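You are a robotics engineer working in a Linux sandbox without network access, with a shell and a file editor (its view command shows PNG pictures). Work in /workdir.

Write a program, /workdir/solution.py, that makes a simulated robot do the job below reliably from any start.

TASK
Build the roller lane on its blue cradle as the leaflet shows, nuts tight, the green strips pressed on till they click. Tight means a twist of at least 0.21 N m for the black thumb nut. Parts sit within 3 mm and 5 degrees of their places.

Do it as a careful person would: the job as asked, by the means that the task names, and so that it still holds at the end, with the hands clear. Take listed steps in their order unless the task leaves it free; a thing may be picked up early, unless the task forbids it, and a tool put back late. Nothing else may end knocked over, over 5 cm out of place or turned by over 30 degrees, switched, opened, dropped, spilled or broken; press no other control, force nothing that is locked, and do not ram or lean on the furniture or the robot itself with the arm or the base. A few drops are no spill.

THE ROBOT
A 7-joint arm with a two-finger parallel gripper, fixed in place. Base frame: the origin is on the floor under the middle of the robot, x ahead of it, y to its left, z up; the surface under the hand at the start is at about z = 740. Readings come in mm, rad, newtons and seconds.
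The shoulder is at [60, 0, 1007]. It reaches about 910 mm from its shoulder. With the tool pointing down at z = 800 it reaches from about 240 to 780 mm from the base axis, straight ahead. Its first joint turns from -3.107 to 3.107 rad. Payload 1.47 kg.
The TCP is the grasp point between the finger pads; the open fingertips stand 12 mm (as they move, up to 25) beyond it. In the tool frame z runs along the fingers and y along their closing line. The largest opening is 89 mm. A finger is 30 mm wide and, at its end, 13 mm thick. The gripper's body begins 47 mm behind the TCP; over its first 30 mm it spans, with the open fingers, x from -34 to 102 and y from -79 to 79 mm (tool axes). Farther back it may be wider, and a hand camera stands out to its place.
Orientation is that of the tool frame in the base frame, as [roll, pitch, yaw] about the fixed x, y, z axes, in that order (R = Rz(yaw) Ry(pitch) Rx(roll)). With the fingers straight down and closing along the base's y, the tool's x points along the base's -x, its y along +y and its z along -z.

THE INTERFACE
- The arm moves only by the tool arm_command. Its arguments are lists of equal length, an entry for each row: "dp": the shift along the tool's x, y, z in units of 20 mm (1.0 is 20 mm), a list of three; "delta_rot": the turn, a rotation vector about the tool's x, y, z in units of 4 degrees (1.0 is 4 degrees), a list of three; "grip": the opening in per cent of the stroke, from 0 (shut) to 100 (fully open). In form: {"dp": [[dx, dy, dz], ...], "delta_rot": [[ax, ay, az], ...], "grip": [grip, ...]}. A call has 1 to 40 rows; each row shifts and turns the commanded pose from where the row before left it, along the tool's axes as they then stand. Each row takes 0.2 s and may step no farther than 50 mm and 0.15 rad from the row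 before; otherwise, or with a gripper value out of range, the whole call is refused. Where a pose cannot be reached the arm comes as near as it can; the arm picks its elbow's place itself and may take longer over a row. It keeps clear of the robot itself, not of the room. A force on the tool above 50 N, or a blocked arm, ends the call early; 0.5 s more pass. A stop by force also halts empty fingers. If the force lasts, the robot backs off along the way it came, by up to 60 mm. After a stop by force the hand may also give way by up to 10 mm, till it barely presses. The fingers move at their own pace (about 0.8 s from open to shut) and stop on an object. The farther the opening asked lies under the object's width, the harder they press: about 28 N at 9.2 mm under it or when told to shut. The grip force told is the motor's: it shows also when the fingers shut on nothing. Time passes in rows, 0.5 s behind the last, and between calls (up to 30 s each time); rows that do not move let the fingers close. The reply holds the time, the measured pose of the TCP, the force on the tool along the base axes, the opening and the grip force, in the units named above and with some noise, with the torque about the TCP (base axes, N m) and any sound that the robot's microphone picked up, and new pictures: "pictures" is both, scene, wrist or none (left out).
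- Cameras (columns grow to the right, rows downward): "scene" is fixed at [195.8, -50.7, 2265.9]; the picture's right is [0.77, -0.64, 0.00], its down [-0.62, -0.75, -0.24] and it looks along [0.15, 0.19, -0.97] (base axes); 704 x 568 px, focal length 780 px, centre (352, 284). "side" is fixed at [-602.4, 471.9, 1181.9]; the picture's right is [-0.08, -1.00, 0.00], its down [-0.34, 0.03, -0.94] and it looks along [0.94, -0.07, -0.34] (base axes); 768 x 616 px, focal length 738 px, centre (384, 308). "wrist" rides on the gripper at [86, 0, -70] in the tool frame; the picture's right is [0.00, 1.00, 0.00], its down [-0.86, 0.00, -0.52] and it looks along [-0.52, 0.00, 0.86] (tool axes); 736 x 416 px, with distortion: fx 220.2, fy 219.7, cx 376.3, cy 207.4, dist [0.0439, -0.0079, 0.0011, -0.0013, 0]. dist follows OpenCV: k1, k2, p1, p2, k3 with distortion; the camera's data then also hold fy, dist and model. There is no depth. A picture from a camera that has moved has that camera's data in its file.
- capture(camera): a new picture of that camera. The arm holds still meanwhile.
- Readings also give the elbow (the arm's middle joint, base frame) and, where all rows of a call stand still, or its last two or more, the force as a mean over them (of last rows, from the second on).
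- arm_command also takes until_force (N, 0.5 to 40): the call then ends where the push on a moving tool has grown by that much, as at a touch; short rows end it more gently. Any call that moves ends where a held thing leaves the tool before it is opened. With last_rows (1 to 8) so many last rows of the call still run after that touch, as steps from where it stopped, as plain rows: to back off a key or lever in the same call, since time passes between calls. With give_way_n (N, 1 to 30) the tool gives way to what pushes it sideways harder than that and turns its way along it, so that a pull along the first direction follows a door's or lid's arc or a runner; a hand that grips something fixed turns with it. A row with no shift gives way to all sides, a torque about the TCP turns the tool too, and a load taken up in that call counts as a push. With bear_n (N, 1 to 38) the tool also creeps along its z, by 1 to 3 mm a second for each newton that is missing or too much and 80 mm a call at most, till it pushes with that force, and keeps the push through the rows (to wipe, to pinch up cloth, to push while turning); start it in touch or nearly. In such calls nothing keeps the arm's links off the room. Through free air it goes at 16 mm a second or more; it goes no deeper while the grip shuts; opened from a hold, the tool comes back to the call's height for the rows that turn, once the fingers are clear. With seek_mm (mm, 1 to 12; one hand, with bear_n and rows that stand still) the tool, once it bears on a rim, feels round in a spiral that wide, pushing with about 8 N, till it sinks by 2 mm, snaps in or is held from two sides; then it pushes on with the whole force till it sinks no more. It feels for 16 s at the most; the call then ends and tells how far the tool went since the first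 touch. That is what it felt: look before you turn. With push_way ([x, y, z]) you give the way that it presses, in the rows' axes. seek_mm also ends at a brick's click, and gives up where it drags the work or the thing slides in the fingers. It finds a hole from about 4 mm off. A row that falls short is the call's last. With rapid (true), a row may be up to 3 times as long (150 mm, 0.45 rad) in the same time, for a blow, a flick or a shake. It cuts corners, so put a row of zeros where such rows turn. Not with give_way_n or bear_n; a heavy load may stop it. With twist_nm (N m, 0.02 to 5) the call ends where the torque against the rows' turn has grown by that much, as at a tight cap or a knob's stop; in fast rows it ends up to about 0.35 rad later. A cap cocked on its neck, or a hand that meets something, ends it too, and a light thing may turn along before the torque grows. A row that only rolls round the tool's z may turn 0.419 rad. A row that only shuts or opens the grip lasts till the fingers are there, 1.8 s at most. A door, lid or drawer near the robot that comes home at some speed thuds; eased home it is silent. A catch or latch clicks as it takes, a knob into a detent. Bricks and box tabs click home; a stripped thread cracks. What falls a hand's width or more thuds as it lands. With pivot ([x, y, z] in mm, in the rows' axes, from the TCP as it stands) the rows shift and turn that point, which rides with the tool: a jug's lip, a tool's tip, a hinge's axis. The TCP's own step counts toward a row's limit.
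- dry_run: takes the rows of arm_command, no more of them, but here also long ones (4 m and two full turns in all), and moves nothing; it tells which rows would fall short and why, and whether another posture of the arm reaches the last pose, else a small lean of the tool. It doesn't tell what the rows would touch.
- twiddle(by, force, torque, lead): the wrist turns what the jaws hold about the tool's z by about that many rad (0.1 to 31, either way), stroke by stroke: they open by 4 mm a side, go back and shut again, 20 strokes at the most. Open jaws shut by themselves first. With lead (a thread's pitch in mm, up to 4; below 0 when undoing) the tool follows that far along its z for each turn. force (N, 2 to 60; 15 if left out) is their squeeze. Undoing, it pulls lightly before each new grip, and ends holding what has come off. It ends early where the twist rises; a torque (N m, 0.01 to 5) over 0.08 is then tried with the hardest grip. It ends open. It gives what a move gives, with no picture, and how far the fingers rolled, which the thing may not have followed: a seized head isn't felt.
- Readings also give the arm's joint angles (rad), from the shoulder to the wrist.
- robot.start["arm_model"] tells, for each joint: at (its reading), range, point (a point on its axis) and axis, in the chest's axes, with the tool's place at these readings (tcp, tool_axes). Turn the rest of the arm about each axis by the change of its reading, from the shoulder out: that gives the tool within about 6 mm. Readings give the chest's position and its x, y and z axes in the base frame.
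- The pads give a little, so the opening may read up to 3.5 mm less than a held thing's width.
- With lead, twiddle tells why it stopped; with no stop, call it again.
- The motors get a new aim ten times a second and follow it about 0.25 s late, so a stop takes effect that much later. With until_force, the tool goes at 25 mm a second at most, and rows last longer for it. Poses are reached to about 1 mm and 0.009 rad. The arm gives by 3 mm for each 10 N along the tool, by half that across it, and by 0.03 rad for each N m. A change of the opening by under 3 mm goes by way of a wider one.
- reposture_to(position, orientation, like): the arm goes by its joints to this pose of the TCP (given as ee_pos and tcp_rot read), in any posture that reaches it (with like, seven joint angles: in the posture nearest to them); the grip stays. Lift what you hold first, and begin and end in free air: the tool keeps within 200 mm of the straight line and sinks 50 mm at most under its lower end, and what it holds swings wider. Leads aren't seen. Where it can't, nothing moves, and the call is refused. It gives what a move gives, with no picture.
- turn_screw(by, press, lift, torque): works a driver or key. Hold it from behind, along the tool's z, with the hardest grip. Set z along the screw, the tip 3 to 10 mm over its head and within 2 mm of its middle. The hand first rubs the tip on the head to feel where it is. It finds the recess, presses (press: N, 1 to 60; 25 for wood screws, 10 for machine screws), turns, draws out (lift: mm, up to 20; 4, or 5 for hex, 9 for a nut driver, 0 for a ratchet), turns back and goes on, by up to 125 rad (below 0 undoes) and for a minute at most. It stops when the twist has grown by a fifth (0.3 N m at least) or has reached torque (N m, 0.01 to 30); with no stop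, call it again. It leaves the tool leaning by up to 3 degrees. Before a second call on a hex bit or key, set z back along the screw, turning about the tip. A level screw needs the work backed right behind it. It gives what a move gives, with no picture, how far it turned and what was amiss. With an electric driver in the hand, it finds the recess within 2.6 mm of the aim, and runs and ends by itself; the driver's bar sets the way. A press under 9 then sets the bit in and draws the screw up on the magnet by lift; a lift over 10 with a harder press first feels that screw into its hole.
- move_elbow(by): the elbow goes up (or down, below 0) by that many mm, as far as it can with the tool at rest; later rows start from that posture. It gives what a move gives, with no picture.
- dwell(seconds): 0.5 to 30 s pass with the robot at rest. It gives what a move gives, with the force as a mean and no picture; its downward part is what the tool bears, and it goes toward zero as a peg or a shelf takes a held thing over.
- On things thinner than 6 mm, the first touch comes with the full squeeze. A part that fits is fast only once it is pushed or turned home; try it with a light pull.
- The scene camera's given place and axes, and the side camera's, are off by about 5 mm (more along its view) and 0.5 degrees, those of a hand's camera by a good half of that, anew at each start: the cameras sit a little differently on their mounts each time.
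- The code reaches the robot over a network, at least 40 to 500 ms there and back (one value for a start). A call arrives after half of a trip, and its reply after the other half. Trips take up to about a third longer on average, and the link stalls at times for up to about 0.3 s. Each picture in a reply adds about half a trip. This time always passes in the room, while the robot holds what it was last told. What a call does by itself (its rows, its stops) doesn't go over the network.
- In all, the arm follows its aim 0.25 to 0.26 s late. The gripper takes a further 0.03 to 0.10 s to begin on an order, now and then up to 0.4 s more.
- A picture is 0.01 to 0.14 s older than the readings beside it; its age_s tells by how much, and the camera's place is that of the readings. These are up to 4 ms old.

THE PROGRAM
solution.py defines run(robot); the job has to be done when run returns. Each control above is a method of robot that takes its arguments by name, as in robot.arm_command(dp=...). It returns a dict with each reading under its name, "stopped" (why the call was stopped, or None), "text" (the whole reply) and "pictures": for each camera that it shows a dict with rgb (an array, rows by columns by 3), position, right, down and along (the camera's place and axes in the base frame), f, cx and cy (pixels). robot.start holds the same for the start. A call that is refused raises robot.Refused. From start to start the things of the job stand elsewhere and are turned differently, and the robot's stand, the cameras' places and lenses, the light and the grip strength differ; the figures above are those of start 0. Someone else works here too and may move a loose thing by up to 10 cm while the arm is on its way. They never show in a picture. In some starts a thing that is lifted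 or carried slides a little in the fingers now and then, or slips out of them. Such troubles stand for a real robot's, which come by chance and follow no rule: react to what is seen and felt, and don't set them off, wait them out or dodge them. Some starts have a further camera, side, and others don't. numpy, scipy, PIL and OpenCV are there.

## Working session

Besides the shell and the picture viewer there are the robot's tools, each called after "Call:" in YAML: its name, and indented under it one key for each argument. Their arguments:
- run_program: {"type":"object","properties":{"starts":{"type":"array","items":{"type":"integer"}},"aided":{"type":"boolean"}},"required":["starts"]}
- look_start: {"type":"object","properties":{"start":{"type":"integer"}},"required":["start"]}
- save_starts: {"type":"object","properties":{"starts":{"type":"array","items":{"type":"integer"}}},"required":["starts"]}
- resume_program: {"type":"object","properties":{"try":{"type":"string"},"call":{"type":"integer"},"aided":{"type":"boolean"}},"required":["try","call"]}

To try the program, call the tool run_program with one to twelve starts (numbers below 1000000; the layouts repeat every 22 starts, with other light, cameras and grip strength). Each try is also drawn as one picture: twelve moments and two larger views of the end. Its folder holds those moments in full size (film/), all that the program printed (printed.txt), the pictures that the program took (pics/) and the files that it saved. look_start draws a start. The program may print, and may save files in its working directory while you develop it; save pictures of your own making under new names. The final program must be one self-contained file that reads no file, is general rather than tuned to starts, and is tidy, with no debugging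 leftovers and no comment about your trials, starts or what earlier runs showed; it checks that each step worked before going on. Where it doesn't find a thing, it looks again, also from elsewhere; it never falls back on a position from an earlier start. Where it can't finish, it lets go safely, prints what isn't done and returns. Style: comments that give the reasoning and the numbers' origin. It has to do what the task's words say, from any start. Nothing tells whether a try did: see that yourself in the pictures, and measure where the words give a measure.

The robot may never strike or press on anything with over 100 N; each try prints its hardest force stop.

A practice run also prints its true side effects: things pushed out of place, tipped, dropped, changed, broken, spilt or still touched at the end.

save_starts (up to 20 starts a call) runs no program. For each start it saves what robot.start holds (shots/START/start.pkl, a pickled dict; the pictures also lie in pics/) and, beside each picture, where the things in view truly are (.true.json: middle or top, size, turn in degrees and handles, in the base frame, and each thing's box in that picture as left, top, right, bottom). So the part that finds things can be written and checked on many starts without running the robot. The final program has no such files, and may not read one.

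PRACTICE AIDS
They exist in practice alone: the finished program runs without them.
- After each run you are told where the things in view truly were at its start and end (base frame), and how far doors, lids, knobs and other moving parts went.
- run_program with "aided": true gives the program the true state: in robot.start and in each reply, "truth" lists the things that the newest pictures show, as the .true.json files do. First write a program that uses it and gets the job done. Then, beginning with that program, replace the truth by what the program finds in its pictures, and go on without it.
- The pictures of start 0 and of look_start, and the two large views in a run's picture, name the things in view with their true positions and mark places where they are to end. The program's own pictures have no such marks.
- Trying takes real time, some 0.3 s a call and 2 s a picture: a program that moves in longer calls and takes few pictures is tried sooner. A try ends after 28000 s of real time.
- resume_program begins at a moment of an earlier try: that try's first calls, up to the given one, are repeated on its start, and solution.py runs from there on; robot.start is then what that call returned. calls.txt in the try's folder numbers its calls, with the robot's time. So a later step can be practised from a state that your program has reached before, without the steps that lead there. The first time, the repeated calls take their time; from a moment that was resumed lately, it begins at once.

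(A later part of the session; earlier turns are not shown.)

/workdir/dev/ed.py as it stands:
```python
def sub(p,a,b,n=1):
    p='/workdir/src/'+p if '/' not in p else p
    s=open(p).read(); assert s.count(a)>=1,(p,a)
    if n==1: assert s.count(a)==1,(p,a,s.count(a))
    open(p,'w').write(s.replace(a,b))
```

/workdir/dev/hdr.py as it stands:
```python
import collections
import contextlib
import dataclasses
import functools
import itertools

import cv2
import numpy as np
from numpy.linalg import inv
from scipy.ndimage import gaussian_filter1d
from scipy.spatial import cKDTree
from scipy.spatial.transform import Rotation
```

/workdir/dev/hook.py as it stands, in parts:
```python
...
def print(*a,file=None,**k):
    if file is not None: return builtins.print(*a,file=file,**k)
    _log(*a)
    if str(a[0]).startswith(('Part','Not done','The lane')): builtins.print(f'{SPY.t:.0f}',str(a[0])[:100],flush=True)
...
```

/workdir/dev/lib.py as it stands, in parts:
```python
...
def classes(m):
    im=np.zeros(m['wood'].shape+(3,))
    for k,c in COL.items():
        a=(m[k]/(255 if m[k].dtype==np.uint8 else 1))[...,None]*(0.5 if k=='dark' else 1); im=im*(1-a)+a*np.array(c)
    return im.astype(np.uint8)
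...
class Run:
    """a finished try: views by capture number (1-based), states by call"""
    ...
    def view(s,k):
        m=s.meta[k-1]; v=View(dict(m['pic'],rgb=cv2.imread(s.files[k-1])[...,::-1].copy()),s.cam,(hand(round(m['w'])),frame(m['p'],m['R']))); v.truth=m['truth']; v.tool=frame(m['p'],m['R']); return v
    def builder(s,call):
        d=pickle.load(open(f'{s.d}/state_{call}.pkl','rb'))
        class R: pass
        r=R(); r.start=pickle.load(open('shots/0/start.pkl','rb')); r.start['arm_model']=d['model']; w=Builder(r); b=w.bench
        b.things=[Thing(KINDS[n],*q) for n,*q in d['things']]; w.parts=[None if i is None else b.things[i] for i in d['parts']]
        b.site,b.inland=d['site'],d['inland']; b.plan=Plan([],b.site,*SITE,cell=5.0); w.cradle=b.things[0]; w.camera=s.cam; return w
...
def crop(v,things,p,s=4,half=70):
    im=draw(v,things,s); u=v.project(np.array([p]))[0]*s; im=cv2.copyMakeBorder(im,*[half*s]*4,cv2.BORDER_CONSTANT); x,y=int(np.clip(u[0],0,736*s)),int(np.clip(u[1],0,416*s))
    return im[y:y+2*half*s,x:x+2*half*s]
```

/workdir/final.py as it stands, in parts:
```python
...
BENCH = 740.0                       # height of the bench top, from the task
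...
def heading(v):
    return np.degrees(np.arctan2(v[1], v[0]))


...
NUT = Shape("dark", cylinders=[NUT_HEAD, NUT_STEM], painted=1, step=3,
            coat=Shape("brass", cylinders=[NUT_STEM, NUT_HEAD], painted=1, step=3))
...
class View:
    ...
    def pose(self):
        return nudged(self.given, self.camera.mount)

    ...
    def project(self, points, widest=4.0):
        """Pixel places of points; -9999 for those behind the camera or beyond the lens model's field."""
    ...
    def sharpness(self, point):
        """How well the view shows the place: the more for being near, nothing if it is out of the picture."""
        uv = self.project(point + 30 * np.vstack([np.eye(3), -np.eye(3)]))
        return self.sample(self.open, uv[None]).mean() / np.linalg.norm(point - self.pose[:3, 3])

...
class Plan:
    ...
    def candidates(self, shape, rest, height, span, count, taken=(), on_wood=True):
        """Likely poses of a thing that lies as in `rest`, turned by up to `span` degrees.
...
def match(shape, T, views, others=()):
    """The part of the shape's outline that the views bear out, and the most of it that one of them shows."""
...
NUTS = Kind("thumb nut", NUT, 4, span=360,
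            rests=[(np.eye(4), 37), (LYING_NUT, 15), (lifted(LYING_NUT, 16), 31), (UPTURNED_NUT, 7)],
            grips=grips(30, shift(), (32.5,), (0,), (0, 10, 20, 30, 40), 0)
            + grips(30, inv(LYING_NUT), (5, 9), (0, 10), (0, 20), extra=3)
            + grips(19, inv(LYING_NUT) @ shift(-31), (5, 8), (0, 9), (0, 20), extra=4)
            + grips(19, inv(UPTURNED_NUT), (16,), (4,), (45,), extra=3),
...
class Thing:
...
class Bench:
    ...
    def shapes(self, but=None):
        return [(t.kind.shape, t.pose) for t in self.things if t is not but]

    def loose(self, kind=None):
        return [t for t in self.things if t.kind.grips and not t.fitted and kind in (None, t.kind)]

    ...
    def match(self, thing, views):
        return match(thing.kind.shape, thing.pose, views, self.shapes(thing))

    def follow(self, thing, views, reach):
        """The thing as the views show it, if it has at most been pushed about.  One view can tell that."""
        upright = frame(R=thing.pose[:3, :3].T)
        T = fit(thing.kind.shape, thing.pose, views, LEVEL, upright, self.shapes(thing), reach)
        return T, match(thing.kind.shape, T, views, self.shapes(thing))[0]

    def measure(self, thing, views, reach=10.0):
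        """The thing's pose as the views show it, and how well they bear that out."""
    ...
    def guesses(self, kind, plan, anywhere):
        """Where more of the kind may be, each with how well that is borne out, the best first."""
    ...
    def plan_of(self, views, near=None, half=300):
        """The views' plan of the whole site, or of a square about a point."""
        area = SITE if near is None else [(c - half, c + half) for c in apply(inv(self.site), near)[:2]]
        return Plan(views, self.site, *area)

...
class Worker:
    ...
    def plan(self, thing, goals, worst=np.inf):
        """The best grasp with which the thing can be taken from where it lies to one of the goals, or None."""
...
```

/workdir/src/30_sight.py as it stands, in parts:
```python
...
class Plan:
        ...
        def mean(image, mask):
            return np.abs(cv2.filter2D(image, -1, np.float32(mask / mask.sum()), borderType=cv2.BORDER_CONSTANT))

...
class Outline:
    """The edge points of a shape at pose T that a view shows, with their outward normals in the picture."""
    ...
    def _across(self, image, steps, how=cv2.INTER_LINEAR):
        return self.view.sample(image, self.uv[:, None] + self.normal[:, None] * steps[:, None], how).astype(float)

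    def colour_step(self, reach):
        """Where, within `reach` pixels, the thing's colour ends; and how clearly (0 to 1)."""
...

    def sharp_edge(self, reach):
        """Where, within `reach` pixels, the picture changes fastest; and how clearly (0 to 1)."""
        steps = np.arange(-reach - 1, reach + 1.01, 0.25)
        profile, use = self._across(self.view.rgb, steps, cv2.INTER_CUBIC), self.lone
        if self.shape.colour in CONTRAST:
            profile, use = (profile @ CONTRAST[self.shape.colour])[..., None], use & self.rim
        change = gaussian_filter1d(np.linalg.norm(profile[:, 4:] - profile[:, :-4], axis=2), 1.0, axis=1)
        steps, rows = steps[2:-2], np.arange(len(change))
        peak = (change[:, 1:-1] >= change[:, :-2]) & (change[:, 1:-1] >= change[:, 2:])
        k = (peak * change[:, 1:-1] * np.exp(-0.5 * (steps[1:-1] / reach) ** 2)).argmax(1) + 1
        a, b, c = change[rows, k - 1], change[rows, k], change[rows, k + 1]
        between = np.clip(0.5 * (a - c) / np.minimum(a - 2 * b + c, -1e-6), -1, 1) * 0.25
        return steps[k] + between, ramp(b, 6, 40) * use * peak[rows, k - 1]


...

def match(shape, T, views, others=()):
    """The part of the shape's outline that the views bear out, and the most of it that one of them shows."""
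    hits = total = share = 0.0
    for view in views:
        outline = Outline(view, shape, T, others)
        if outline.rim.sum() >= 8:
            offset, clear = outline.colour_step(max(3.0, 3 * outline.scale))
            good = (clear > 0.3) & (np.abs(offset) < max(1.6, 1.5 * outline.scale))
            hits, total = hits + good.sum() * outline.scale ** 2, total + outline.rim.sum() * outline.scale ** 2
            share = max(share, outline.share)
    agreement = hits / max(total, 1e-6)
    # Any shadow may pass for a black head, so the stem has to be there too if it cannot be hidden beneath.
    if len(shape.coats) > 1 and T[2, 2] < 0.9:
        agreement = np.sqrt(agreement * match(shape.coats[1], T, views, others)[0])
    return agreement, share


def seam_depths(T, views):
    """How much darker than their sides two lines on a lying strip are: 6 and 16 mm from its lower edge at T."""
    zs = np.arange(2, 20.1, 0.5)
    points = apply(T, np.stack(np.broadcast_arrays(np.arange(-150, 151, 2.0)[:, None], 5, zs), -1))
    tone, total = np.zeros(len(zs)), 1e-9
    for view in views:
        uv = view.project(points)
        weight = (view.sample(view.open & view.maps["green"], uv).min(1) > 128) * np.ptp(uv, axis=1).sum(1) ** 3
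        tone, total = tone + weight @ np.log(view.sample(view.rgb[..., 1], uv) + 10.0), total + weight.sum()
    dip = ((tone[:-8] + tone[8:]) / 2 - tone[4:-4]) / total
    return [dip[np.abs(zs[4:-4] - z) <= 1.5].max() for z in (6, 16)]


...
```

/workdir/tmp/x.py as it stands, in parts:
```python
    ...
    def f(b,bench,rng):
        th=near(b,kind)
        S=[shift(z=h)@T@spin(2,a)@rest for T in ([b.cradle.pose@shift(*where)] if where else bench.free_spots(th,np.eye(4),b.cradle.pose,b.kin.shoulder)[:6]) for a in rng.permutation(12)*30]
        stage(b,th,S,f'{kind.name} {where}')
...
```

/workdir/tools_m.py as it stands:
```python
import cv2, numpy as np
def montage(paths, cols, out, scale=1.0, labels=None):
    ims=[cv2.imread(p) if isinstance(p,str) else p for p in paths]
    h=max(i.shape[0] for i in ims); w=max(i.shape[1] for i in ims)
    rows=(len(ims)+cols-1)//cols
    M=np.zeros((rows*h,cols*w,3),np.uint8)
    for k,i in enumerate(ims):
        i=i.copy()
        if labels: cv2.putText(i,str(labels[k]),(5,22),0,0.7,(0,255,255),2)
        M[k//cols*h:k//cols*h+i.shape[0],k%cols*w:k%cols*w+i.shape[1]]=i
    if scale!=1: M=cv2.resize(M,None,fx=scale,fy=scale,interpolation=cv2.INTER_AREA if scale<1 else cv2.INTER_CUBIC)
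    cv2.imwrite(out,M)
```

```bash
cd /workdir && tail -22 runs/025_start1/log.txt | cut -c1-200; tail -14 runs/025_start1/moves.txt | cut -c1-200; echo; awk '/STAGE thumb nut \(/{f=1} f' runs/025_start4/log.txt | head -30 | cut -c1-300; echo;  awk '/STAGE thumb nut None/{f=1} f' runs/025_start9/log.txt | grep -v "follow\|measure 4" | cut -c1-170
```

```text
316 #116 p35   measure 3 white roller [-379.5   99.4   18.6] y0.4 p-0.2 r-0.0 m0.74 moved 2.0  err[-0.1  0.5 -0.8] yaw 0.1 tilt 22 
316 #116 p35   follow 3 tray [-294.4   59.8   -1.3] y0.3 p0.3 r-0.0 m0.39 moved 0.2 
316 #116 p35   plan white roller [-38.    0.   17.5] dir [0.0, -0.0, -1.0] 34 cost 2.8 roll -47 0.1s
321 #120 p36   follow 1 white roller [-379.5   99.6   18.5] y0.6 p-0.2 r-0.0 m0.82 moved 0.2  err[-0.1  0.7 -0.9] yaw 0.3 tilt 22 
321 #120 p36   measure 4 white roller [-379.5   99.4   18.5] y0.5 p-0.4 r-0.0 m0.77 moved 0.1  err[-0.1  0.6 -0.9] yaw 0.2 tilt 22 
327 #124 p36   feel False [-378.5  100.2   38.2] y0.5 p-0.3 r-0.1 F [0.1, 0.4, -1.2] M [0.03, 0.0, 0.0]
327 #124 p36 PUT DOWN [200. 165.  11.] y-90.0 p0.0 r0.0
339 #127 p36   feel False [199.5 166.   30.4] y-90.1 p-0.1 r0.0 F [-0.8, -0.4, -1.8] M [0.01, -0.06, 0.03]
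339 #128 p37   slide [ 0.  0. -1.] 0 deg planned  err[-0.2  0.3 -0.9] yaw 0.6 tilt 23 
345 #133 p37   feel True [201.7 165.2  11. ] y-90.1 p-0.1 r0.0 F [0.5, 0.8, 0.3] M [-0.04, -0.04, 0.02]
354 #142 p40   measure 3 white roller [200.6 165.7  11.5] y-90.4 p-0.0 r0.1 m0.86 moved 1.3  err[-0.9 -0.7  0.1] yaw 0.3 tilt 22 
354 #142 p40 ######## STAGE thumb nut None
354 #142 p40 PICK thumb nut [268.  -57.5   0.6] y0.0 p0.1 r-0.1
365 #150 p43   measure 3 thumb nut [268.  -57.8   0.5] y0.0 p0.1 r-0.0 m0.91 moved 0.4  err[-0.4  0.1 -0.1] yaw 31.7 tilt 0 
365 #150 p43   follow 3 tray [-295.1   57.9   -1.2] y-1.1 p0.1 r0.3 m0.63 moved 2.0 
368 #153 p44   follow 1 thumb nut [268.9 -57.    0.5] y0.0 p0.1 r-0.0 m1.00 moved 1.2  err[ 0.5  0.9 -0.2] yaw 31.7 tilt 0 
368 #153 p44   measure 4 thumb nut [268.1 -57.7   0.5] y0.0 p0.1 r-0.0 m0.94 moved 0.1  err[-0.3  0.2 -0.2] yaw 31.7 tilt 0 
376 #160 p44   feel False [267.8 -58.8  19.5] y-120.2 p0.2 r0.1 F [0.5, -0.7, -0.2] M [0.01, 0.01, 0.02]
383 #163 p44   feel False [399.1 -74.6  34.5] y-149.9 p-50.0 r-0.0 F [0.2, -0.3, -1.1] M [0.0, 0.01, -0.01]
383 #164 p45   slide [ 0.   0.  -0.5] 0 deg planned  err[ 0.1 -0.1 -0.3] yaw -89.3 tilt 50 
386 #167 p45 SEARCH [ 358.4 -352.8  767.4]
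387 #168 p45 UNWIND [-2.794, -0.66, 2.093, 2.941, -0.075, -0.929, 0.75]
373.1 #158 arm_ n=6 {'until_force': 6} p=[385.3, -236.8, 797.8] F=[-0.6, 0.3, 0.3] M=[0.0, -0.01, -0.01] w=45.6 q3=0.04 q7=-0.09 
374.3 #159 arm_ n=1  p=[385.2, -236.7, 797.9] F=[-0.3, -1.7, 0.2] M=[-0.03, 0.02, -0.04] w=30.1 q3=0.04 q7=-0.09 
375.9 #160 arm_ n=5 {'until_force': 9} p=[384.3, -236.5, 816.9] F=[0.5, -0.7, -0.2] M=[0.01, 0.01, 0.02] w=30.1 q3=0.04 q7=-0.10 
376.9 #161 arm_ n=2  p=[383.7, -234.6, 849.1] F=[0.0, -0.1, -0.2] M=[0.0, 0.01, -0.01] w=30.1 q3=0.04 q7=-0.10 
380.1 #162 arm_ n=12  p=[344.4, -330.0, 834.3] F=[0.3, 1.3, -0.3] M=[0.0, 0.0, -0.01] w=30.1 q3=2.05 q7=0.56 
382.7 #163 arm_ n=10 {'until_force': 6} p=[345.4, -329.2, 811.0] F=[0.2, -0.3, -1.1] M=[0.0, 0.01, -0.01] w=30.1 q3=2.13 q7=0.70 
382.7 #164 capture 45
383.8 #165 arm_ n=1  p=[344.7, -328.9, 790.7] F=[0.1, -0.3, -0.8] M=[-0.01, 0.02, 0.04] w=30.1 q3=2.18 q7=0.80 
384.8 #166 arm_ n=1  p=[344.9, -328.8, 790.8] F=[-0.7, 0.3, -0.4] M=[0.03, 0.01, 0.0] w=36.0 q3=2.18 q7=0.80 
386.2 #167 arm_ n=4  p=[331.8, -308.5, 809.0] F=[-0.2, 1.3, -0.2] M=[-0.04, -0.04, -0.03] w=36.0 q3=2.09 q7=0.75 
387.3 #168 arm_ n=1  p=[331.8, -308.5, 809.0] F=[-0.1, 0.0, 0.7] M=[-0.02, -0.02, 0.0] w=0.1 q3=2.09 q7=0.75 
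388.4 #169 arm_ n=1  p=[332.1, -310.4, 817.1] F=[0.0, -0.1, 0.2] M=[0.01, 0.0, -0.01] w=0.1 q3=2.15 q7=0.61 
389.2 #170 arm_ n=16  p=[332.2, -310.3, 817.0] F=[0.2, 0.0, 1.0] M=[-0.02, -0.01, -0.01] w=0.1 q3=2.15 q7=0.61 ["out of reach, approached as far as the arm can: row 1 (row 1: the arm would meet the ro
389.9 #171 arm_ n=5  p=[332.2, -310.3, 817.0] F=[-0.4, -0.6, -0.5] M=[0.01, 0.01, 0.0] w=0.1 q3=2.15 q7=0.61 ["out of reach, approached as far as the arm can: row 1 (row 1: the arm would meet the robo

399 #207 p63 ######## STAGE thumb nut (140, 45, 0)
399 #207 p63 PICK thumb nut [559.9   4.9   0.4] y-90.3 p-0.0 r0.1
407 #215 p66   measure 3 thumb nut [559.8   4.7   0.4] y-90.3 p0.0 r0.0 m0.85 moved 0.2  err[-0.1  1.2  0.1] yaw 79.5 tilt 0 
410 #218 p67   follow 1 thumb nut [560.2   4.6   0.3] y-90.3 p0.0 r0.0 m0.93 moved 0.4  err[-0.   1.6  0.1] yaw 79.5 tilt 0 
410 #218 p67   measure 4 thumb nut [559.9   4.7   0.4] y-90.3 p0.0 r0.0 m0.89 moved 0.1  err[-0.1  1.3  0.1] yaw 79.5 tilt 0 
419 #225 p67   feel False [560.5   4.6  19.9] y-120.3 p0.0 r0.1 F [0.2, -1.1, -1.1] M [0.0, 0.0, 0.02]
426 #228 p67   feel False [136.3  46.8  49.9] y-59.6 p-49.9 r0.2 F [-0.5, -0.1, -0.4] M [-0.02, -0.01, 0.0]
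426 #229 p68   slide [ 0.   0.  -0.5] 0 deg planned  err[-0.7  0.2  0.6] yaw 61.2 tilt 50 
430 #232 p68 SEARCH [420.1  80.2 784.2]
431 #233 p68 UNWIND [0.262, -0.379, -0.206, 3.0, 2.34, 0.403, -2.745]
445 #241 p71 discover 3 False 0s missing {'thumb nut': 1}
445 #241 p71   guesses thumb nut [(np.float64(0.24), '[126.2  31.4  20.5] y134.4 p-83.2 r-1.3'), (np.float64(0.0), '[266.1 -52.1  44.2] y180.0 p-0.0 r-0.0')]
456 #247 p74   guesses thumb nut [(np.float64(0.2), '[126.2  31.   17.9] y-105.7 p-89.1 r-0.7'), (np.float64(0.1), '[160.2   2.5  -6. ] y0.0 p-2.1 r2.7'), (np.float64(0.03), '[216.8 -21.2  38. ] y-179.6 p-76.5 r-0.4')]
456 #247 p74 discover 3 True 3s missing {'thumb nut': 1}
464 #253 p77   guesses thumb nut [(np.float64(0.05), '[ 232.7 -127.8   -6.5] y-0.0 p0.2 r2.3'), (np.float64(0.02), '[ 290.  -128.5   -5.5] y0.0 p-1.6 r-0.0'), (np.float64(0.01), '[355.3 -23.7   6.7] y117.0 p-79.3 r-0.3')]
464 #253 p77 discover 3 True 2s missing {'thumb nut': 1}
487 #265 p83   follow 6 tray [-298.6   65.1   -0. ] y0.2 p-0.0 r0.1 m0.34 moved 0.2 
487 #265 p83 discover 6 False 0s missing {'thumb nut': 1}
487 #265 p83   guesses thumb nut [(np.float64(0.21), '[628.2 331.   -0. ] y0.0 p-0.0 r-0.0'), (np.float64(0.1), '[127.4  32.1   3.5] y-101.0 p-82.8 r-0.6'), (np.float64(0.0), '[-15.6 343.5   9.4] y-153.0 p-79.6 r-0.0')]
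506 #271 p86   guesses thumb nut []
506 #271 p86 discover 3 True 1s missing {'thumb nut': 1}
517 #277 p89   guesses thumb nut [(np.float64(0.22), '[127.2  31.   20.2] y131.7 p-82.6 r-1.1'), (np.float64(0.16), '[161.2   7.1  -5.7] y-0.1 p-3.1 r-2.0'), (np.float64(0.03), '[214.3 -20.5  38.8] y-151.8 p-82.8 r0.9')]
517 #277 p89 discover 3 True 2s missing {'thumb nut': 1}
524 #281 p91   guesses thumb nut [(np.float64(0.16), '[-71.9 334.3  -0. ] y-0.0 p0.0 r-0.0'), (np.float64(0.0), '[-104.1  393.4    0. ] y0.0 p-0.0 r0.0'), (np.float64(0.0), '[-50.1 402.4   0. ] y0.0 p-0.0 r0.0')]
524 #281 p91 discover 2 True 1s missing {'thumb nut': 1}
528 #283 p92 SEARCH None
549 #296 p98   follow 6 tray [-298.5   65.     0. ] y0.2 p0.0 r0.0 m0.35 moved 0.1 
549 #296 p98 discover 6 False 0s missing {'thumb nut': 1}
549 #296 p98   guesses thumb nut [(np.float64(0.16), '[629.2 331.    0. ] y-0.0 p0.0 r0.0'), (np.float64(0.13), '[131.   32.9   1.4] y-98.7 p-81.1 r0.4'), (np.float64(0.0), '[ 86.7 462.    9.4] y-99.0 p-79.6 r-0.0')]
569 #302 p101   guesses thumb nut []

104 #35 p15 ######## STAGE thumb nut None
104 #35 p15 PICK thumb nut [297.6 -67.2   0.7] y0.0 p0.1 r-0.0
118 #43 p18   measure 3 thumb nut [297.  -67.1   0.8] y-0.0 p0.1 r0.0 m0.85 moved 0.7  err[-0.7  1.1  0.1] yaw 67.9 tilt 0 
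131 #53 p19   feel False [296.8 -68.   21.3] y-120.1 p-0.2 r0.1 F [0.1, 1.3, -0.7] M [-0.01, 0.02, -0.02]
138 #56 p19   feel False [285.5 -26.   34.3] y-89.7 p-49.9 r0.2 F [1.4, 0.1, -0.2] M [0.01, 0.0, -0.03]
138 #57 p20   slide [0.  0.  1.5] 0 deg planned  err[-0.6  0.7  0.5] yaw -63.9 tilt 50 
142 #60 p20 SEARCH [494.2 136.7 767.4]
144 #61 p20 UNWIND [0.63, 0.023, -0.536, 2.693, 2.072, 0.599, -2.637]
156 #70 p23 discover 3 False 0s missing {'thumb nut': 1}
156 #70 p23   guesses thumb nut [(np.float64(0.44), '[287.5 -23.8  10. ] y-91.6 p-79.6 r0.1')]
166 #76 p26   guesses thumb nut [(np.float64(0.54), '[287.7 -23.7  10.1] y-92.1 p-79.6 r0.1')]
166 #76 p26 discover 3 True 1s missing {}
       thumb nut [287.7 -23.7  10.1] y-92.1 p-79.6 r0.1
166 #76 p26 ==== STEP 1 rail
166 #76 p26 PICK thumb nut [287.7 -23.7  10.1] y-92.1 p-79.6 r0.1
176 #84 p29   measure 3 thumb nut [287.9 -23.8  10. ] y-92.8 p-79.6 r0.1 m0.62 moved 0.2  err[-0.5 -0.4 -0.8] yaw -83.4 tilt 80 
176 #84 p29   plan thumb nut [-12.5   0.   54.1] dir [0.5, 0.0, -0.87] 46 cost 3.3 roll -26 0.2s
194 #95 p30   feel False [288.6 -24.   29.7] y-92.8 p-79.6 r0.1 F [-1.1, 0.5, -0.9] M [-0.01, 0.04, 0.0]
194 #95 p30 PUT DOWN [285. -25.  -0.] y-120.0 p-0.0 r-0.0
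203 #98 p30   feel False [285.4 -25.6  20.9] y-120.1 p0.1 r0.2 F [0.2, 0.3, -1.1] M [-0.03, -0.03, -0.01]
203 #99 p31   slide [ 0.  0. -2.] -1 deg planned  err[-0.6  0.4 -0.8] yaw -55.2 tilt 1 
207 #101 p31   feel True [285.3 -25.1   1.9] y-120.1 p0.1 r-0.2 F [-0.1, -0.3, 0.4] M [0.0, 0.08, -0.03]
216 #109 p34   measure 3 thumb nut [284.5 -23.8   0.7] y-120.1 p-0.1 r0.1 m0.85 moved 1.9  err[-0.4 -0.6  0.1] yaw -55.1 tilt 0 
216 #109 p34 ######## STAGE thumb nut (140, 45, 0)
216 #109 p34 PICK thumb nut [284.5 -23.8   0.7] y-120.1 p-0.1 r0.1
227 #117 p37   measure 3 thumb nut [284.6 -24.    0.7] y-120.1 p-0.1 r0.1 m0.86 moved 0.2  err[-0.2 -0.5  0.1] yaw -55.2 tilt 0 
237 #125 p38   feel False [284.4 -24.1  21.1] y-119.9 p-0.1 r0.0 F [0.3, 0.1, -0.8] M [-0.02, -0.01, -0.04]
244 #128 p38   feel False [142.4  48.1  49.9] y-119.8 p-50.1 r0.0 F [1.1, 0.3, -0.5] M [-0.02, -0.03, 0.01]
244 #129 p39   slide [ 0.   0.  -0.5] 1 deg planned  err[-0.9 -0.4 -0. ] yaw -66.0 tilt 50 
248 #132 p39 SEARCH [439.7 298.  782.7]
250 #133 p39 UNWIND [0.463, 0.024, 0.344, 2.627, -2.178, 0.51, 2.606]
261 #141 p42 discover 3 False 0s missing {'thumb nut': 1}
261 #141 p42   guesses thumb nut [(np.float64(0.29), '[161.3  42.   17.2] y-108.0 p-78.2 r-2.3'), (np.float64(0.04), '[159.   35.9  29.5] y152.4 p-77.7 r0.5'), (np.float6
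272 #147 p45   guesses thumb nut [(np.float64(0.37), '[160.9  42.   18.2] y-101.8 p-84.4 r-0.6'), (np.float64(0.06), '[172.1  -2.2   0.5] y0.0 p0.1 r-0.0'), (np.float64(0
272 #147 p45 discover 3 True 2s missing {}
       thumb nut [160.9  42.   18.2] y-101.8 p-84.4 r-0.6
272 #147 p45 ==== STEP 1 rail
272 #147 p45 PICK thumb nut [160.9  42.   18.2] y-101.8 p-84.4 r-0.6
284 #155 p48   measure 3 thumb nut [161.2  41.3  16.2] y-101.5 p-83.8 r-0.6 m0.60 moved 2.2  err[-0.3  0.5 -1. ] yaw 75.6 tilt 100 
284 #155 p48   plan thumb nut None 0.1s
284 #155 p48 PICK thumb nut [161.2  41.3  16.2] y-101.5 p-83.8 r-0.6
293 #163 p51   measure 3 thumb nut [159.5  42.3  18.8] y-103.4 p-85.3 r-0.9 m0.61 moved 3.2  err[-2.3  0.3 -1.6] yaw 73.4 tilt 100 
293 #163 p51   plan thumb nut [-25.3 -14.6  -7.1] dir [0.85, 0.49, 0.17] 25 cost 10.5 roll -8 0.3s
300 #167 p52 SEARCH [448.6 270.9 760.1]
309 #174 p55 discover 3 False 0s missing {'thumb nut': 1}
309 #174 p55   guesses thumb nut [(np.float64(0.28), '[160.7  42.   18.4] y-100.3 p-82.5 r-0.5'), (np.float64(0.02), '[154.8  40.4  -4.9] y162.1 p-77.3 r-0.6'), (np.float
319 #180 p58   guesses thumb nut [(np.float64(0.39), '[159.9  42.   17.7] y-103.0 p-85.1 r-0.8'), (np.float64(0.0), '[160.5  47.6  -3.2] y170.7 p-80.7 r-0.1')]
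319 #180 p58 discover 3 True 2s missing {}
       thumb nut [159.9  42.   17.7] y-103.0 p-85.1 r-0.8
319 #180 p58 TROUBLE the thumb nut was not under the hand
319 #180 p58 ==== STEP 1 rail
319 #180 p58 PICK thumb nut [159.9  42.   17.7] y-103.0 p-85.1 r-0.8
330 #188 p61   measure 3 thumb nut [160.7  42.2  18.7] y-105.7 p-86.2 r-0.7 m0.56 moved 1.3  err[-1.8  0.2 -1.7] yaw 70.8 tilt 100 
330 #188 p61   plan thumb nut None 0.1s
330 #188 p61 PICK thumb nut [160.7  42.2  18.7] y-105.7 p-86.2 r-0.7
338 #196 p64   measure 3 thumb nut [161.   41.8  18.2] y-104.7 p-85.9 r-0.6 m0.58 moved 0.7  err[-1.5  0.3 -1.4] yaw 71.9 tilt 100 
338 #196 p64   plan thumb nut [-25.3 -14.6  -7.1] dir [0.85, 0.49, 0.17] 25 cost 10.4 roll -4 0.2s
352 #204 p65   feel False [161.6  41.3  38.3] y-15.6 p-60.1 r29.4 F [-0.3, 0.3, -0.2] M [0.02, -0.02, 0.03]
352 #204 p65 PUT DOWN [303.2   6.5   9.4] y-120.0 p-79.6 r-0.0
360 #207 p65   feel False [303.5   6.6  29.9] y-119.9 p-79.7 r0.0 F [-0.1, -0.2, -0.8] M [-0.03, -0.01, 0.02]
360 #208 p66   slide [0. 0. 9.] -2 deg planned  err[-0.6  0.5 -2.1] yaw 85.5 tilt 93 
367 #213 p66   feel False [303.8   7.2   5.1] y-119.9 p-79.5 r0.0 F [0.0, 0.3, 0.3] M [-0.03, 0.03, -0.01]
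376 #222 p69   measure 3 thumb nut [303.3  13.9  10. ] y-125.3 p-79.7 r0.1 m0.73 moved 8.3  err[-0.3 -0.6  0.2] yaw -80.8 tilt 80 
376 #222 p69 TROUBLE still lying
376 #222 p69 ==== STEP 1 rail
376 #222 p69 PICK thumb nut [303.3  13.9  10. ] y-125.3 p-79.7 r0.1
385 #230 p72   measure 3 thumb nut [303.4  14.3  10.1] y-125.9 p-79.7 r0.1 m0.62 moved 0.5  err[-0.5 -1.  -0.2] yaw -81.5 tilt 80 
385 #230 p72   plan thumb nut [-12.5  -0.   54.1] dir [0.5, -0.0, -0.87] 46 cost 3.1 roll 11 0.3s
402 #240 p73   feel False [303.1  14.1  29.7] y-124.9 p-79.8 r0.1 F [-0.3, -0.1, -0.8] M [0.05, 0.01, -0.02]
402 #240 p73 PUT DOWN [285. -25.  -0.] y-120.0 p-0.0 r-0.0
410 #243 p73   feel False [284.1 -25.2  21. ] y-119.9 p-0.1 r0.2 F [-0.3, 0.7, -1.3] M [-0.01, 0.02, -0.02]
410 #244 p74   slide [ 0.   0.  -0.5] 0 deg planned  err[ 0.1 -0.  -0.6] yaw -45.9 tilt 1 
416 #247 p74   feel True [285.4 -25.1   0.6] y-119.9 p-0.1 r0.2 F [0.4, -0.6, 0.2] M [0.01, 0.01, 0.02]
425 #255 p77   measure 3 thumb nut [286.  -24.2   0.8] y-119.9 p-0.0 r0.1 m0.84 moved 1.1  err[-1.1 -0.1  0.1] yaw -46.0 tilt 0 
425 #255 p77 ######## STAGE end stop None
425 #255 p77 PICK end stop [278.2 161.8   9.7] y102.1 p-0.0 r-0.1
436 #263 p80   measure 3 end stop [278.4 162.    9.6] y102.9 p-0.0 r-0.0 m1.00 moved 0.3  err[ 0.3 -1.2  0.1] yaw -0.1 tilt 0 
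447 #270 p81   feel False [278.4 161.9  54.7] y103.0 p0.1 r-0.1 F [-1.2, -0.6, 0.1] M [-0.01, -0.05, -0.01]
458 #273 p81   feel False [230.2 -24.5  30.6] y30.0 p0.1 r40.1 F [-1.1, 1.2, 3.1] M [0.08, -0.13, 0.01]
458 #274 p82   slide [ 0.   0.  -0.5] 2 deg planned  err[-0.3 -1.1  0.7] yaw -0.0 tilt 41 
462 #277 p82 SEARCH [461.6 167.8 773.2]
471 #284 p85   measure 3 thumb nut [287.5 -23.1   0.6] y-119.9 p-0.0 r0.1 m0.00 moved 1.8  no truth
471 #284 p85 GONE [('thumb nut', '[287.5 -23.1   0.6] y-119.9 p-0.0 r0.1')]
471 #284 p85 discover 3 False 0s missing {'end stop': 1, 'thumb nut': 1}
471 #284 p85   guesses end stop [(np.float64(0.78), '[222.2 -13.1  14.2] y29.8 p-0.3 r82.7')]
480 #290 p88   guesses end stop [(np.float64(0.73), '[221.4 -13.1  11.1] y29.7 p-0.1 r86.1')]
480 #290 p88 discover 3 True 1s missing {'thumb nut': 1}
       end stop [221.4 -13.1  11.1] y29.7 p-0.1 r86.1
480 #290 p88   guesses thumb nut [(np.float64(0.47), '[345.1 -45.7  10.2] y-92.3 p-79.6 r0.1'), (np.float64(0.04), '[190.8 -31.7  41.5] y180.0 p1.7 r-0.4')]
490 #296 p91   guesses thumb nut [(np.float64(0.44), '[345.  -45.8  10.2] y-92.7 p-79.6 r0.1'), (np.float64(0.02), '[ 389.  -145.8    0.9] y-0.0 p0.1 r-0.0'), (np.float64
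490 #296 p91 discover 3 True 2s missing {}
       thumb nut [345.  -45.8  10.2] y-92.7 p-79.6 r0.1
490 #296 p91 ==== STEP 1 rail
490 #296 p91 PICK end stop [221.4 -13.1  11.1] y29.7 p-0.1 r86.1
505 #304 p94   measure 3 end stop [221.4 -13.8  13.8] y29.8 p-0.1 r83.0 m0.78 moved 2.8  err[ 2.1  1.1 -0.9] yaw 0.6 tilt 90 
505 #304 p94   plan end stop [-0.   8.8 45. ] dir [0.0, -1.0, -0.0] 89 cost 6.9 roll -53 0.1s
524 #315 p95   feel False [221.  -13.1  58.3] y30.0 p0.2 r82.8 F [-0.7, 0.2, -0.5] M [-0.01, 0.02, -0.05]
524 #315 p95 PUT DOWN [265.  30.   7.] y-0.0 p-0.0 r90.0
530 #318 p95   feel False [264.3  30.3  42.6] y-0.0 p-0.0 r90.0 F [-0.6, -1.5, 0.3] M [0.01, 0.0, 0.0]
530 #319 p96   slide [0.  0.  1.5] -4 deg planned  err[ 2.  -0.7 -0.6] yaw -88.1 tilt 83 
536 #321 p96   feel True [265.1  30.5   8.2] y-0.0 p0.1 r89.9 F [0.3, 0.3, 1.0] M [0.0, -0.03, 0.01]
546 #330 p99   measure 3 end stop [263.7  30.1   7.6] y-0.1 p0.1 r89.9 m0.78 moved 1.5  err[ 0.   2.  -1.1] yaw 89.9 tilt 90 
```

```bash
cd /workdir && export OMP_NUM_THREADS=1 OPENBLAS_NUM_THREADS=1; cat > dev/n33.py <<'E'
exec(open('dev/lib.py').read())
r=Run('025_start4'); c=sorted(int(f.split('_')[-1][:-4]) for f in glob.glob(r.d+'/state_*')); print(c)
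w=r.builder(c[3]); b=w.bench
b.things.remove(min(b.loose(NUTS),key=lambda t:abs(t.pose[2,2])))
def rel(T):
    D=inv(b.site)@T; return f"{D[:3,3]} y{heading(D[:3,0]):.0f} p{np.degrees(np.arcsin(np.clip(D[2,0],-1,1))):.0f} z{D[:3,2]}"
p=np.array([401,88,757.]); ims=[]
for ks in ((72,73,74),(87,88,89)):
    V=[r.view(k) for k in ks]; plan=b.plan_of(V,p,90)
    best=None
    for rest,h in NUTS.rests:
        for s,T in plan.candidates(NUT,rest,h,1 if abs(rest[2,2])>0.9 else 360,3,[],False):
            P,a=b.measure(Thing(NUTS,T),V); print(h,round(s,2),rel(T),'->',rel(P),round(a,2),[round(match(c,P,V,b.shapes())[0],2) for c in NUT.coats])
            if best is None or s*a>best[0]: best=(s*a,P)
    ims.append(np.hstack([crop(v,[(NUT,best[1])],p,4,55) for v in V]))
    u=[v.project(p[None])[0].astype(int) for v in V]
    ims.append(np.hstack([cv2.resize(classes(v.maps)[y-55:y+55,x-55:x+55],None,fx=4,fy=4) for v,(x,y) in zip(V,u)]))
cv2.imwrite('tmp/a.png',np.vstack(ims[:2]))
E
python3 dev/n33.py
```

```text
[63, 77, 103, 175, 558]
37 0.45 [158.62  10.1    0.  ] y0 p-0 z[-0.  0.  1.] -> [157.75   4.49   0.15] y0 p0 z[-0.  0.  1.] 0.22 [np.float64(0.22), np.float64(0.02)]
15 0.6 [130.1   27.54   9.4 ] y-63 p-80 z[ 0.45 -0.88  0.18] -> [126.23  31.01  17.94] y-109 p-89 z[ 0.56 -0.83  0.01] 0.34 [np.float64(0.34), np.float64(0.26)]
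15 0.38 [122.93   1.15   9.4 ] y81 p-80 z[0.15 0.97 0.18] -> [122.49  -8.97   2.9 ] y81 p-78 z[0.07 0.98 0.2 ] 0.0 [np.float64(0.0), np.float64(0.0)]
31 0.59 [131.93  37.06  25.4 ] y-81 p-80 z[ 0.15 -0.97  0.18] -> [135.1   34.07  14.95] y-86 p-84 z[ 0.2  -0.98  0.1 ] 0.22 [np.float64(0.22), np.float64(0.22)]
31 0.23 [222.02 -25.9   25.4 ] y180 p-80 z[-0.98  0.    0.18] -> [216.76 -21.12  37.86] y-180 p-76 z[-0.97 -0.05  0.24] 0.12 [np.float64(0.12), np.float64(0.15)]
7 0.48 [143.62  -1.9   44.  ] y-180 p-0 z[ 0. -0. -1.] -> [146.22   1.35  47.42] y180 p0 z[-0.   -0.04 -1.  ] 0.07 [np.float64(0.07), np.float64(0.02)]
7 0.31 [125.62  28.1   44.  ] y-180 p-0 z[ 0. -0. -1.] -> [133.49  21.18  38.96] y180 p-0 z[ 0.   -0.01 -1.  ] 0.22 [np.float64(0.22), np.float64(0.22)]
37 0.48 [158.62  16.1    0.  ] y0 p-0 z[-0.  0.  1.] -> [157.93   8.    -4.21] y-0 p-7 z[0.12 0.01 0.99] 0.33 [np.float64(0.33), np.float64(0.04)]
15 0.56 [130.1   27.54   9.4 ] y-63 p-80 z[ 0.45 -0.88  0.18] -> [127.23  30.96  19.73] y128 p-83 z[ 0.54 -0.84 -0.12] 0.39 [np.float64(0.39), np.float64(0.28)]
15 0.37 [122.93   1.15   9.4 ] y81 p-80 z[0.15 0.97 0.18] -> [122.45  -8.8    4.4 ] y81 p-80 z[0.09 0.98 0.18] 0.0 [np.float64(0.0), np.float64(0.0)]
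31 0.55 [128.93  37.06  25.4 ] y-81 p-80 z[ 0.15 -0.97  0.18] -> [134.43  35.23  15.47] y-93 p-86 z[ 0.26 -0.96  0.07] 0.24 [np.float64(0.24), np.float64(0.19)]
31 0.33 [218.57 -25.59  25.4 ] y171 p-80 z[-0.97  0.15  0.18] -> [220.58 -24.66  32.9 ] y172 p-85 z[-0.98  0.17  0.09] 0.09 [np.float64(0.09), np.float64(0.19)]
7 0.45 [143.62  -1.9   44.  ] y-180 p-0 z[ 0. -0. -1.] -> [146.03  -0.12  46.59] y-180 p-6 z[ 0.1  -0.02 -1.  ] 0.05 [np.float64(0.05), np.float64(0.01)]
7 0.33 [122.62  25.1   44.  ] y-180 p-0 z[ 0. -0. -1.] -> [118.14  26.7   46.72] y-180 p-2 z[ 0.03 -0.06 -1.  ] 0.18 [np.float64(0.18), np.float64(0.09)]
```

View /workdir/tmp/a.png

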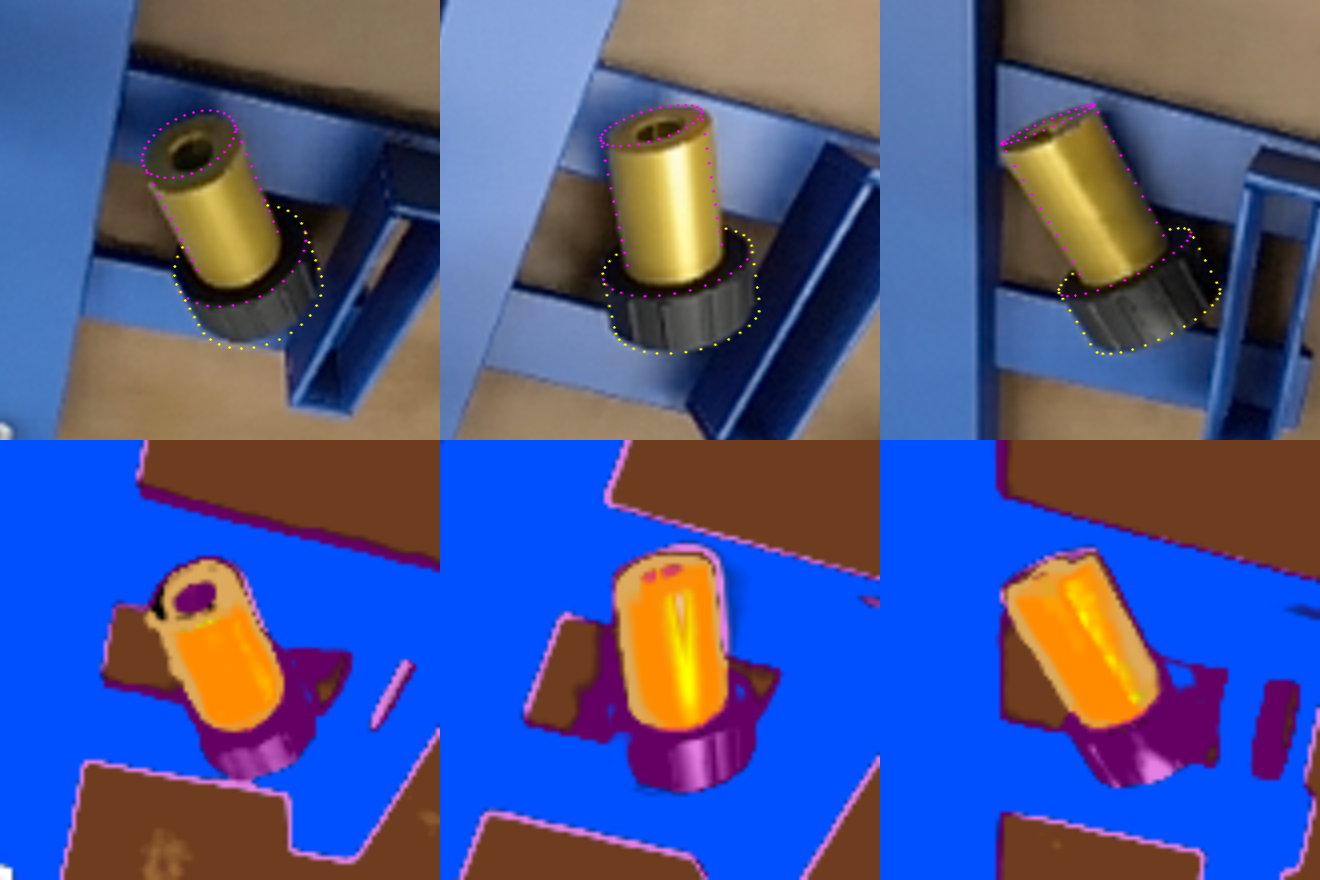

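```bash
cd /workdir && export OMP_NUM_THREADS=1 OPENBLAS_NUM_THREADS=1; python3 - <<'E'
exec(open('dev/ed.py').read())
s=open('src/30_sight.py').read()
a=s.index('def match(shape'); b=s.index('def seam_depths')
s=s[:a]+'''def match(shape, T, views, others=()):
    """The part of the shape's outline that the views bear out, and the most of it that one of them shows.

    Any shadow may pass for a nut's black head, so its stem has to be there too unless it is hidden
    beneath.  With two colours to go by, an edge counts even where the head merges with a shadow."""
    coats = shape.coats if T[2, 2] < 0.9 else [shape]
    hits, total, share = np.zeros(len(coats)), np.full(len(coats), 1e-6), 0.0
    for view, (k, coat) in itertools.product(views, enumerate(coats)):
        outline = Outline(view, coat, T, others)
        if outline.rim.sum() >= 8:
            near = max(1.6, 1.5 * outline.scale)
            offset, clear = outline.colour_step(2 * near)
            good = (clear > 0.3) & (np.abs(offset) < near)
            if len(coats) > 1:
                offset, clear = outline.sharp_edge(near)
                good |= (clear > 0.3) & (np.abs(offset) < near / 2) & outline.filled()
            hits[k] += good.sum() * outline.scale ** 2
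            total[k] += outline.rim.sum() * outline.scale ** 2
            share = max(share, outline.share)
    return np.prod(hits / total) ** (1 / len(coats)), share


'''+s[b:]
open('src/30_sight.py','w').write(s)
sub('src/30_sight.py','''    def sharp_edge(self, reach):''','''    def filled(self):
        """Which points of the outline have the thing's colour 2 to 5 mm inside them."""
        return self.rim & (self._across(self.view.maps[self.shape.colour], -self.scale * np.arange(2, 6)).mean(1) > 128)

    def sharp_edge(self, reach):''')
E
python3 dev/n33.py | cut -c1-130
cat > dev/n34.py <<'E'
exec(open('dev/lib.py').read())
def rel(T):
    D=inv(b.site)@T; return f"{D[:3,3].round()} z{D[:3,2].round(1)}"
for name,ci,sets in (('025_start9',2,[(43,44,45),(46,47,48),(52,),(65,),(24,25,26)]),('025_start4',3,[(75,76,77),(78,79,80,81,82,83),(90,91),(36,37,38)]),('023_start221',713,[(143,144,145),(147,148,149),(137,138,139)])):
    r=Run(name); c=sorted(int(f.split('_')[-1][:-4]) for f in glob.glob(r.d+'/state_*'))
    w=r.builder(c[ci] if ci<99 else ci); b=w.bench
    th=min([t for t in b.things if t.kind is NUTS],key=lambda t:abs(t.pose[2,2]))
    for ks in sets:
        V=[r.view(k) for k in ks]
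        if len(V)==1: print(name,ks,'follow',round(b.follow(th,V,15)[1],2)); continue
        b.things.remove(th)
        p=V[1].pose[:3,3]+V[1].pose[:3,2]*((BENCH-V[1].pose[2,3])/V[1].pose[2,2])
        print(name,ks,[(round(float(q),2),rel(t.pose)) for q,t in b.guesses(NUTS,b.plan_of(V,p if len(V)<5 else None,200),True)[:3]])
        b.things.append(th)
E
python3 dev/n34.py
```

```text
[63, 77, 103, 175, 558]
37 0.45 [158.62  10.1    0.  ] y0 p-0 z[-0.  0.  1.] -> [157.75   4.49   0.15] y0 p0 z[-0.  0.  1.] 0.22 [np.float64(0.22), np.flo
15 0.6 [130.1   27.54   9.4 ] y-63 p-80 z[ 0.45 -0.88  0.18] -> [126.23  31.01  17.94] y-109 p-89 z[ 0.56 -0.83  0.01] 0.44 [np.fl
15 0.38 [122.93   1.15   9.4 ] y81 p-80 z[0.15 0.97 0.18] -> [122.49  -8.97   2.9 ] y81 p-78 z[0.07 0.98 0.2 ] 0.06 [np.float64(0.
31 0.59 [131.93  37.06  25.4 ] y-81 p-80 z[ 0.15 -0.97  0.18] -> [135.1   34.07  14.95] y-86 p-84 z[ 0.2  -0.98  0.1 ] 0.28 [np.fl
31 0.23 [222.02 -25.9   25.4 ] y180 p-80 z[-0.98  0.    0.18] -> [216.76 -21.12  37.86] y-180 p-76 z[-0.97 -0.05  0.24] 0.12 [np.f
7 0.48 [143.62  -1.9   44.  ] y-180 p-0 z[ 0. -0. -1.] -> [146.22   1.35  47.42] y180 p0 z[-0.   -0.04 -1.  ] 0.07 [np.float64(0.0
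7 0.31 [125.62  28.1   44.  ] y-180 p-0 z[ 0. -0. -1.] -> [133.49  21.18  38.96] y180 p-0 z[ 0.   -0.01 -1.  ] 0.26 [np.float64(0.
37 0.48 [158.62  16.1    0.  ] y0 p-0 z[-0.  0.  1.] -> [157.93   8.    -4.21] y-0 p-7 z[0.12 0.01 0.99] 0.33 [np.float64(0.33), n
15 0.56 [130.1   27.54   9.4 ] y-63 p-80 z[ 0.45 -0.88  0.18] -> [127.23  30.96  19.73] y128 p-83 z[ 0.54 -0.84 -0.12] 0.46 [np.fl
15 0.37 [122.93   1.15   9.4 ] y81 p-80 z[0.15 0.97 0.18] -> [122.45  -8.8    4.4 ] y81 p-80 z[0.09 0.98 0.18] 0.0 [np.float64(0.0
31 0.55 [128.93  37.06  25.4 ] y-81 p-80 z[ 0.15 -0.97  0.18] -> [134.43  35.23  15.47] y-93 p-86 z[ 0.26 -0.96  0.07] 0.29 [np.fl
31 0.33 [218.57 -25.59  25.4 ] y171 p-80 z[-0.97  0.15  0.18] -> [220.58 -24.66  32.9 ] y172 p-85 z[-0.98  0.17  0.09] 0.1 [np.flo
7 0.45 [143.62  -1.9   44.  ] y-180 p-0 z[ 0. -0. -1.] -> [146.03  -0.12  46.59] y-180 p-6 z[ 0.1  -0.02 -1.  ] 0.08 [np.float64(0
7 0.33 [122.62  25.1   44.  ] y-180 p-0 z[ 0. -0. -1.] -> [118.14  26.7   46.72] y-180 p-2 z[ 0.03 -0.06 -1.  ] 0.19 [np.float64(0
025_start9 (43, 44, 45) [(0.4, '[161.  42.  18.] z[-0.1 -1.   0.1]'), (0.13, '[ 117. -128.    0.] z[-0. -0.  1.]'), (0.1, '[  98. -128.   -0.] z[0. 0. 1.]')]
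025_start9 (46, 47, 48) [(0.37, '[161.  42.  18.] z[-0.1 -1.   0.1]'), (0.2, '[ 179. -126.    1.] z[-0.  0.  1.]'), (0.06, '[  89. -124.    0.] z[-0. -0.  1.]')]
025_start9 (52,) follow 0.52
025_start9 (65,) follow 0.36
025_start9 (24, 25, 26) [(0.64, '[288. -24.  10.] z[-0.  -1.   0.2]')]
025_start4 (75, 76, 77) [(0.47, '[127.  31.  20.] z[ 0.5 -0.8 -0.1]')]
025_start4 (78, 79, 80, 81, 82, 83) [(0.21, '[628. 331.  -0.] z[0. 0. 1.]'), (0.11, '[127.  32.   3.] z[-0.1 -1.   0.1]'), (0.0, '[-40. 351.   9.] z[-0.4 -0.9  0.2]')]
025_start4 (90, 91) [(0.15, '[-76. 162.  -0.] z[ 0. -0.  1.]'), (0.1, '[-93. 159.   0.] z[0. 0. 1.]'), (0.06, '[-115.  252.   -0.] z[-0.  0.  1.]')]
025_start4 (36, 37, 38) [(0.12, '[-206.   21.    1.] z[-0.9  0.4  0.2]'), (0.1, '[-258.   52.   -6.] z[-0.1 -0.1  1. ]'), (0.1, '[48. 94. -3.] z[0.1 0.  1. ]')]
023_start221 (143, 144, 145) [(0.44, '[-160.  -16.    0.] z[-0. -0.  1.]'), (0.12, '[-322. -105.    0.] z[-0. -0.  1.]'), (0.1, '[-149.   49.    0.] z[0. 0. 1.]')]
023_start221 (147, 148, 149) [(0.19, '[-179.  -33.    0.] z[-0. -0.  1.]'), (0.07, '[-255. -107.   25.] z[-0.7 -0.7  0.2]'), (0.03, '[-390.  -77.   -1.] z[0.4 0.9 0.1]')]
023_start221 (137, 138, 139) [(0.21, '[  7. -41.  -0.] z[ 0. -0.  1.]'), (0.19, '[97. 81. 10.] z[ 0. -0.  1.]'), (0.1, '[-41. -41.   0.] z[0. 0. 1.]')]
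```

```bash
cd /workdir && export OMP_NUM_THREADS=1 OPENBLAS_NUM_THREADS=1; cat > dev/n35.py <<'E'
exec(open('dev/lib.py').read())
def stats(T,V,others):
    out=[]
    for coat in NUT.coats:
        h=f=t=0
        for v in V:
            o=Outline(v,coat,T,others)
            if o.rim.sum()>=8:
                near=max(1.6,1.5*o.scale); off,c=o.colour_step(2*near); w=o.scale**2
                h+=w*((c>0.3)&(abs(off)<near)).sum(); f+=w*o.filled().sum(); t+=w*o.rim.sum()
        out+=[h/max(t,1e-6),f/max(t,1e-6),t]
    out[5]/=max(out[2],1e-6); del out[2]
    return np.array(out)
for n in range(220,230):
    r=Run(f'023_start{n}'); c=sorted(int(f.split('_')[-1][:-4]) for f in glob.glob(r.d+'/state_*')); w=r.builder(c[0]); b=w.bench
    V=[r.view(k) for k in range(2,13)]
    print(n,'survey',*[stats(t.pose,sorted(V,key=lambda v:-v.sharpness(t.middle))[:4],b.shapes(t))[2:] for t in b.loose(NUTS)],end=' ')
    w=r.builder(c[-1]); b=w.bench; V=[]
    # seated ones: the three pictures before a later state
    for ci in range(3,len(c)):
        w=r.builder(c[ci]); b=w.bench
        if w.parts[3]:
            k=[i for i,m in enumerate(r.meta) if m['n']<=c[ci]][-1]+1; t=w.parts[3]; print('seated',stats(t.pose,[r.view(k-i) for i in range(3)],b.shapes(t))); break
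r=Run('025_start4'); w=r.builder(175); b=w.bench; b.things.remove(min(b.loose(NUTS),key=lambda t:abs(t.pose[2,2])))
for ks in ((72,73,74),(87,88,89)):
    V=[r.view(k) for k in ks]
    for q,t in b.guesses(NUTS,b.plan_of(V,np.array([401,88,757.]),90),True): print(round(q,2),t.middle,stats(t.pose,V,b.shapes()))
E
python3 dev/n35.py
```

```text
220 survey [0.84 0.83 0.34] [0.83 0.86 0.58] [0.94 0.93 0.71] [0.92 0.9  0.64] seated [0.78 0.99 0.   0.   0.24]
221 survey [0.64 0.61 0.45] [0.74 0.72 0.54] [0.92 0.87 0.68] [0.72 0.79 0.61] seated [0.79 0.99 0.   0.   0.27]
222 survey [0.98 0.96 0.31] [0.81 0.79 0.85] [0.87 0.86 0.61] [0.83 0.85 0.59] seated [0.7  0.93 0.   0.   0.  ]
223 survey [0.82 0.68 0.58] [0.82 0.72 0.55] [0.88 0.87 0.66] [0.84 0.92 0.58] seated [0.73 0.98 0.   0.   0.2 ]
224 survey [0.99 0.98 0.45] [0.68 0.66 0.48] [0.94 0.95 0.63] [0.93 0.91 0.64] seated [0.8  0.98 0.   0.   0.19]
225 survey [0.91 0.88 0.68] [0.61 0.52 0.46] [0.75 0.62 0.31] [0.9  0.93 0.68] seated [0.58 1.   0.31 0.34 0.51]
226 survey [0.83 0.8  0.57] [0.72 0.63 0.47] [0.83 0.83 0.57] [0.97 0.96 0.71] seated [0.76 0.98 0.   0.   0.27]
227 survey [0.86 0.85 0.59] [0.79 0.76 0.58] [0.95 0.93 0.72] [0.76 0.77 0.56] seated [0.74 1.   0.   0.   0.28]
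228 survey [0.51 0.39 0.42] [0.85 0.86 1.  ] [0.87 0.86 0.59] [0.84 0.88 0.65] seated [0.75 1.   0.   0.   0.27]
229 survey [0.83 0.83 0.57] [0.93 0.95 0.58] [0.73 0.83 0.6 ] [0.97 0.99 0.72] seated [0.74 0.96 0.05 0.   0.28]
0.27 [400.73  86.99 758.01] [0.44 0.95 0.26 0.37 1.06]
0.03 [365.49  30.31 783.03] [0.09 0.12 0.15 0.27 0.62]
0.26 [400.45  86.61 757.05] [0.54 0.93 0.28 0.36 1.06]
0.16 [396.    65.11 757.51] [0.33 0.65 0.04 0.51 0.21]
0.06 [413.28 106.83 764.66] [0.34 0.19 0.09 0.19 2.71]
0.03 [366.79  26.75 774.7 ] [0.05 0.07 0.19 0.32 0.85]
```

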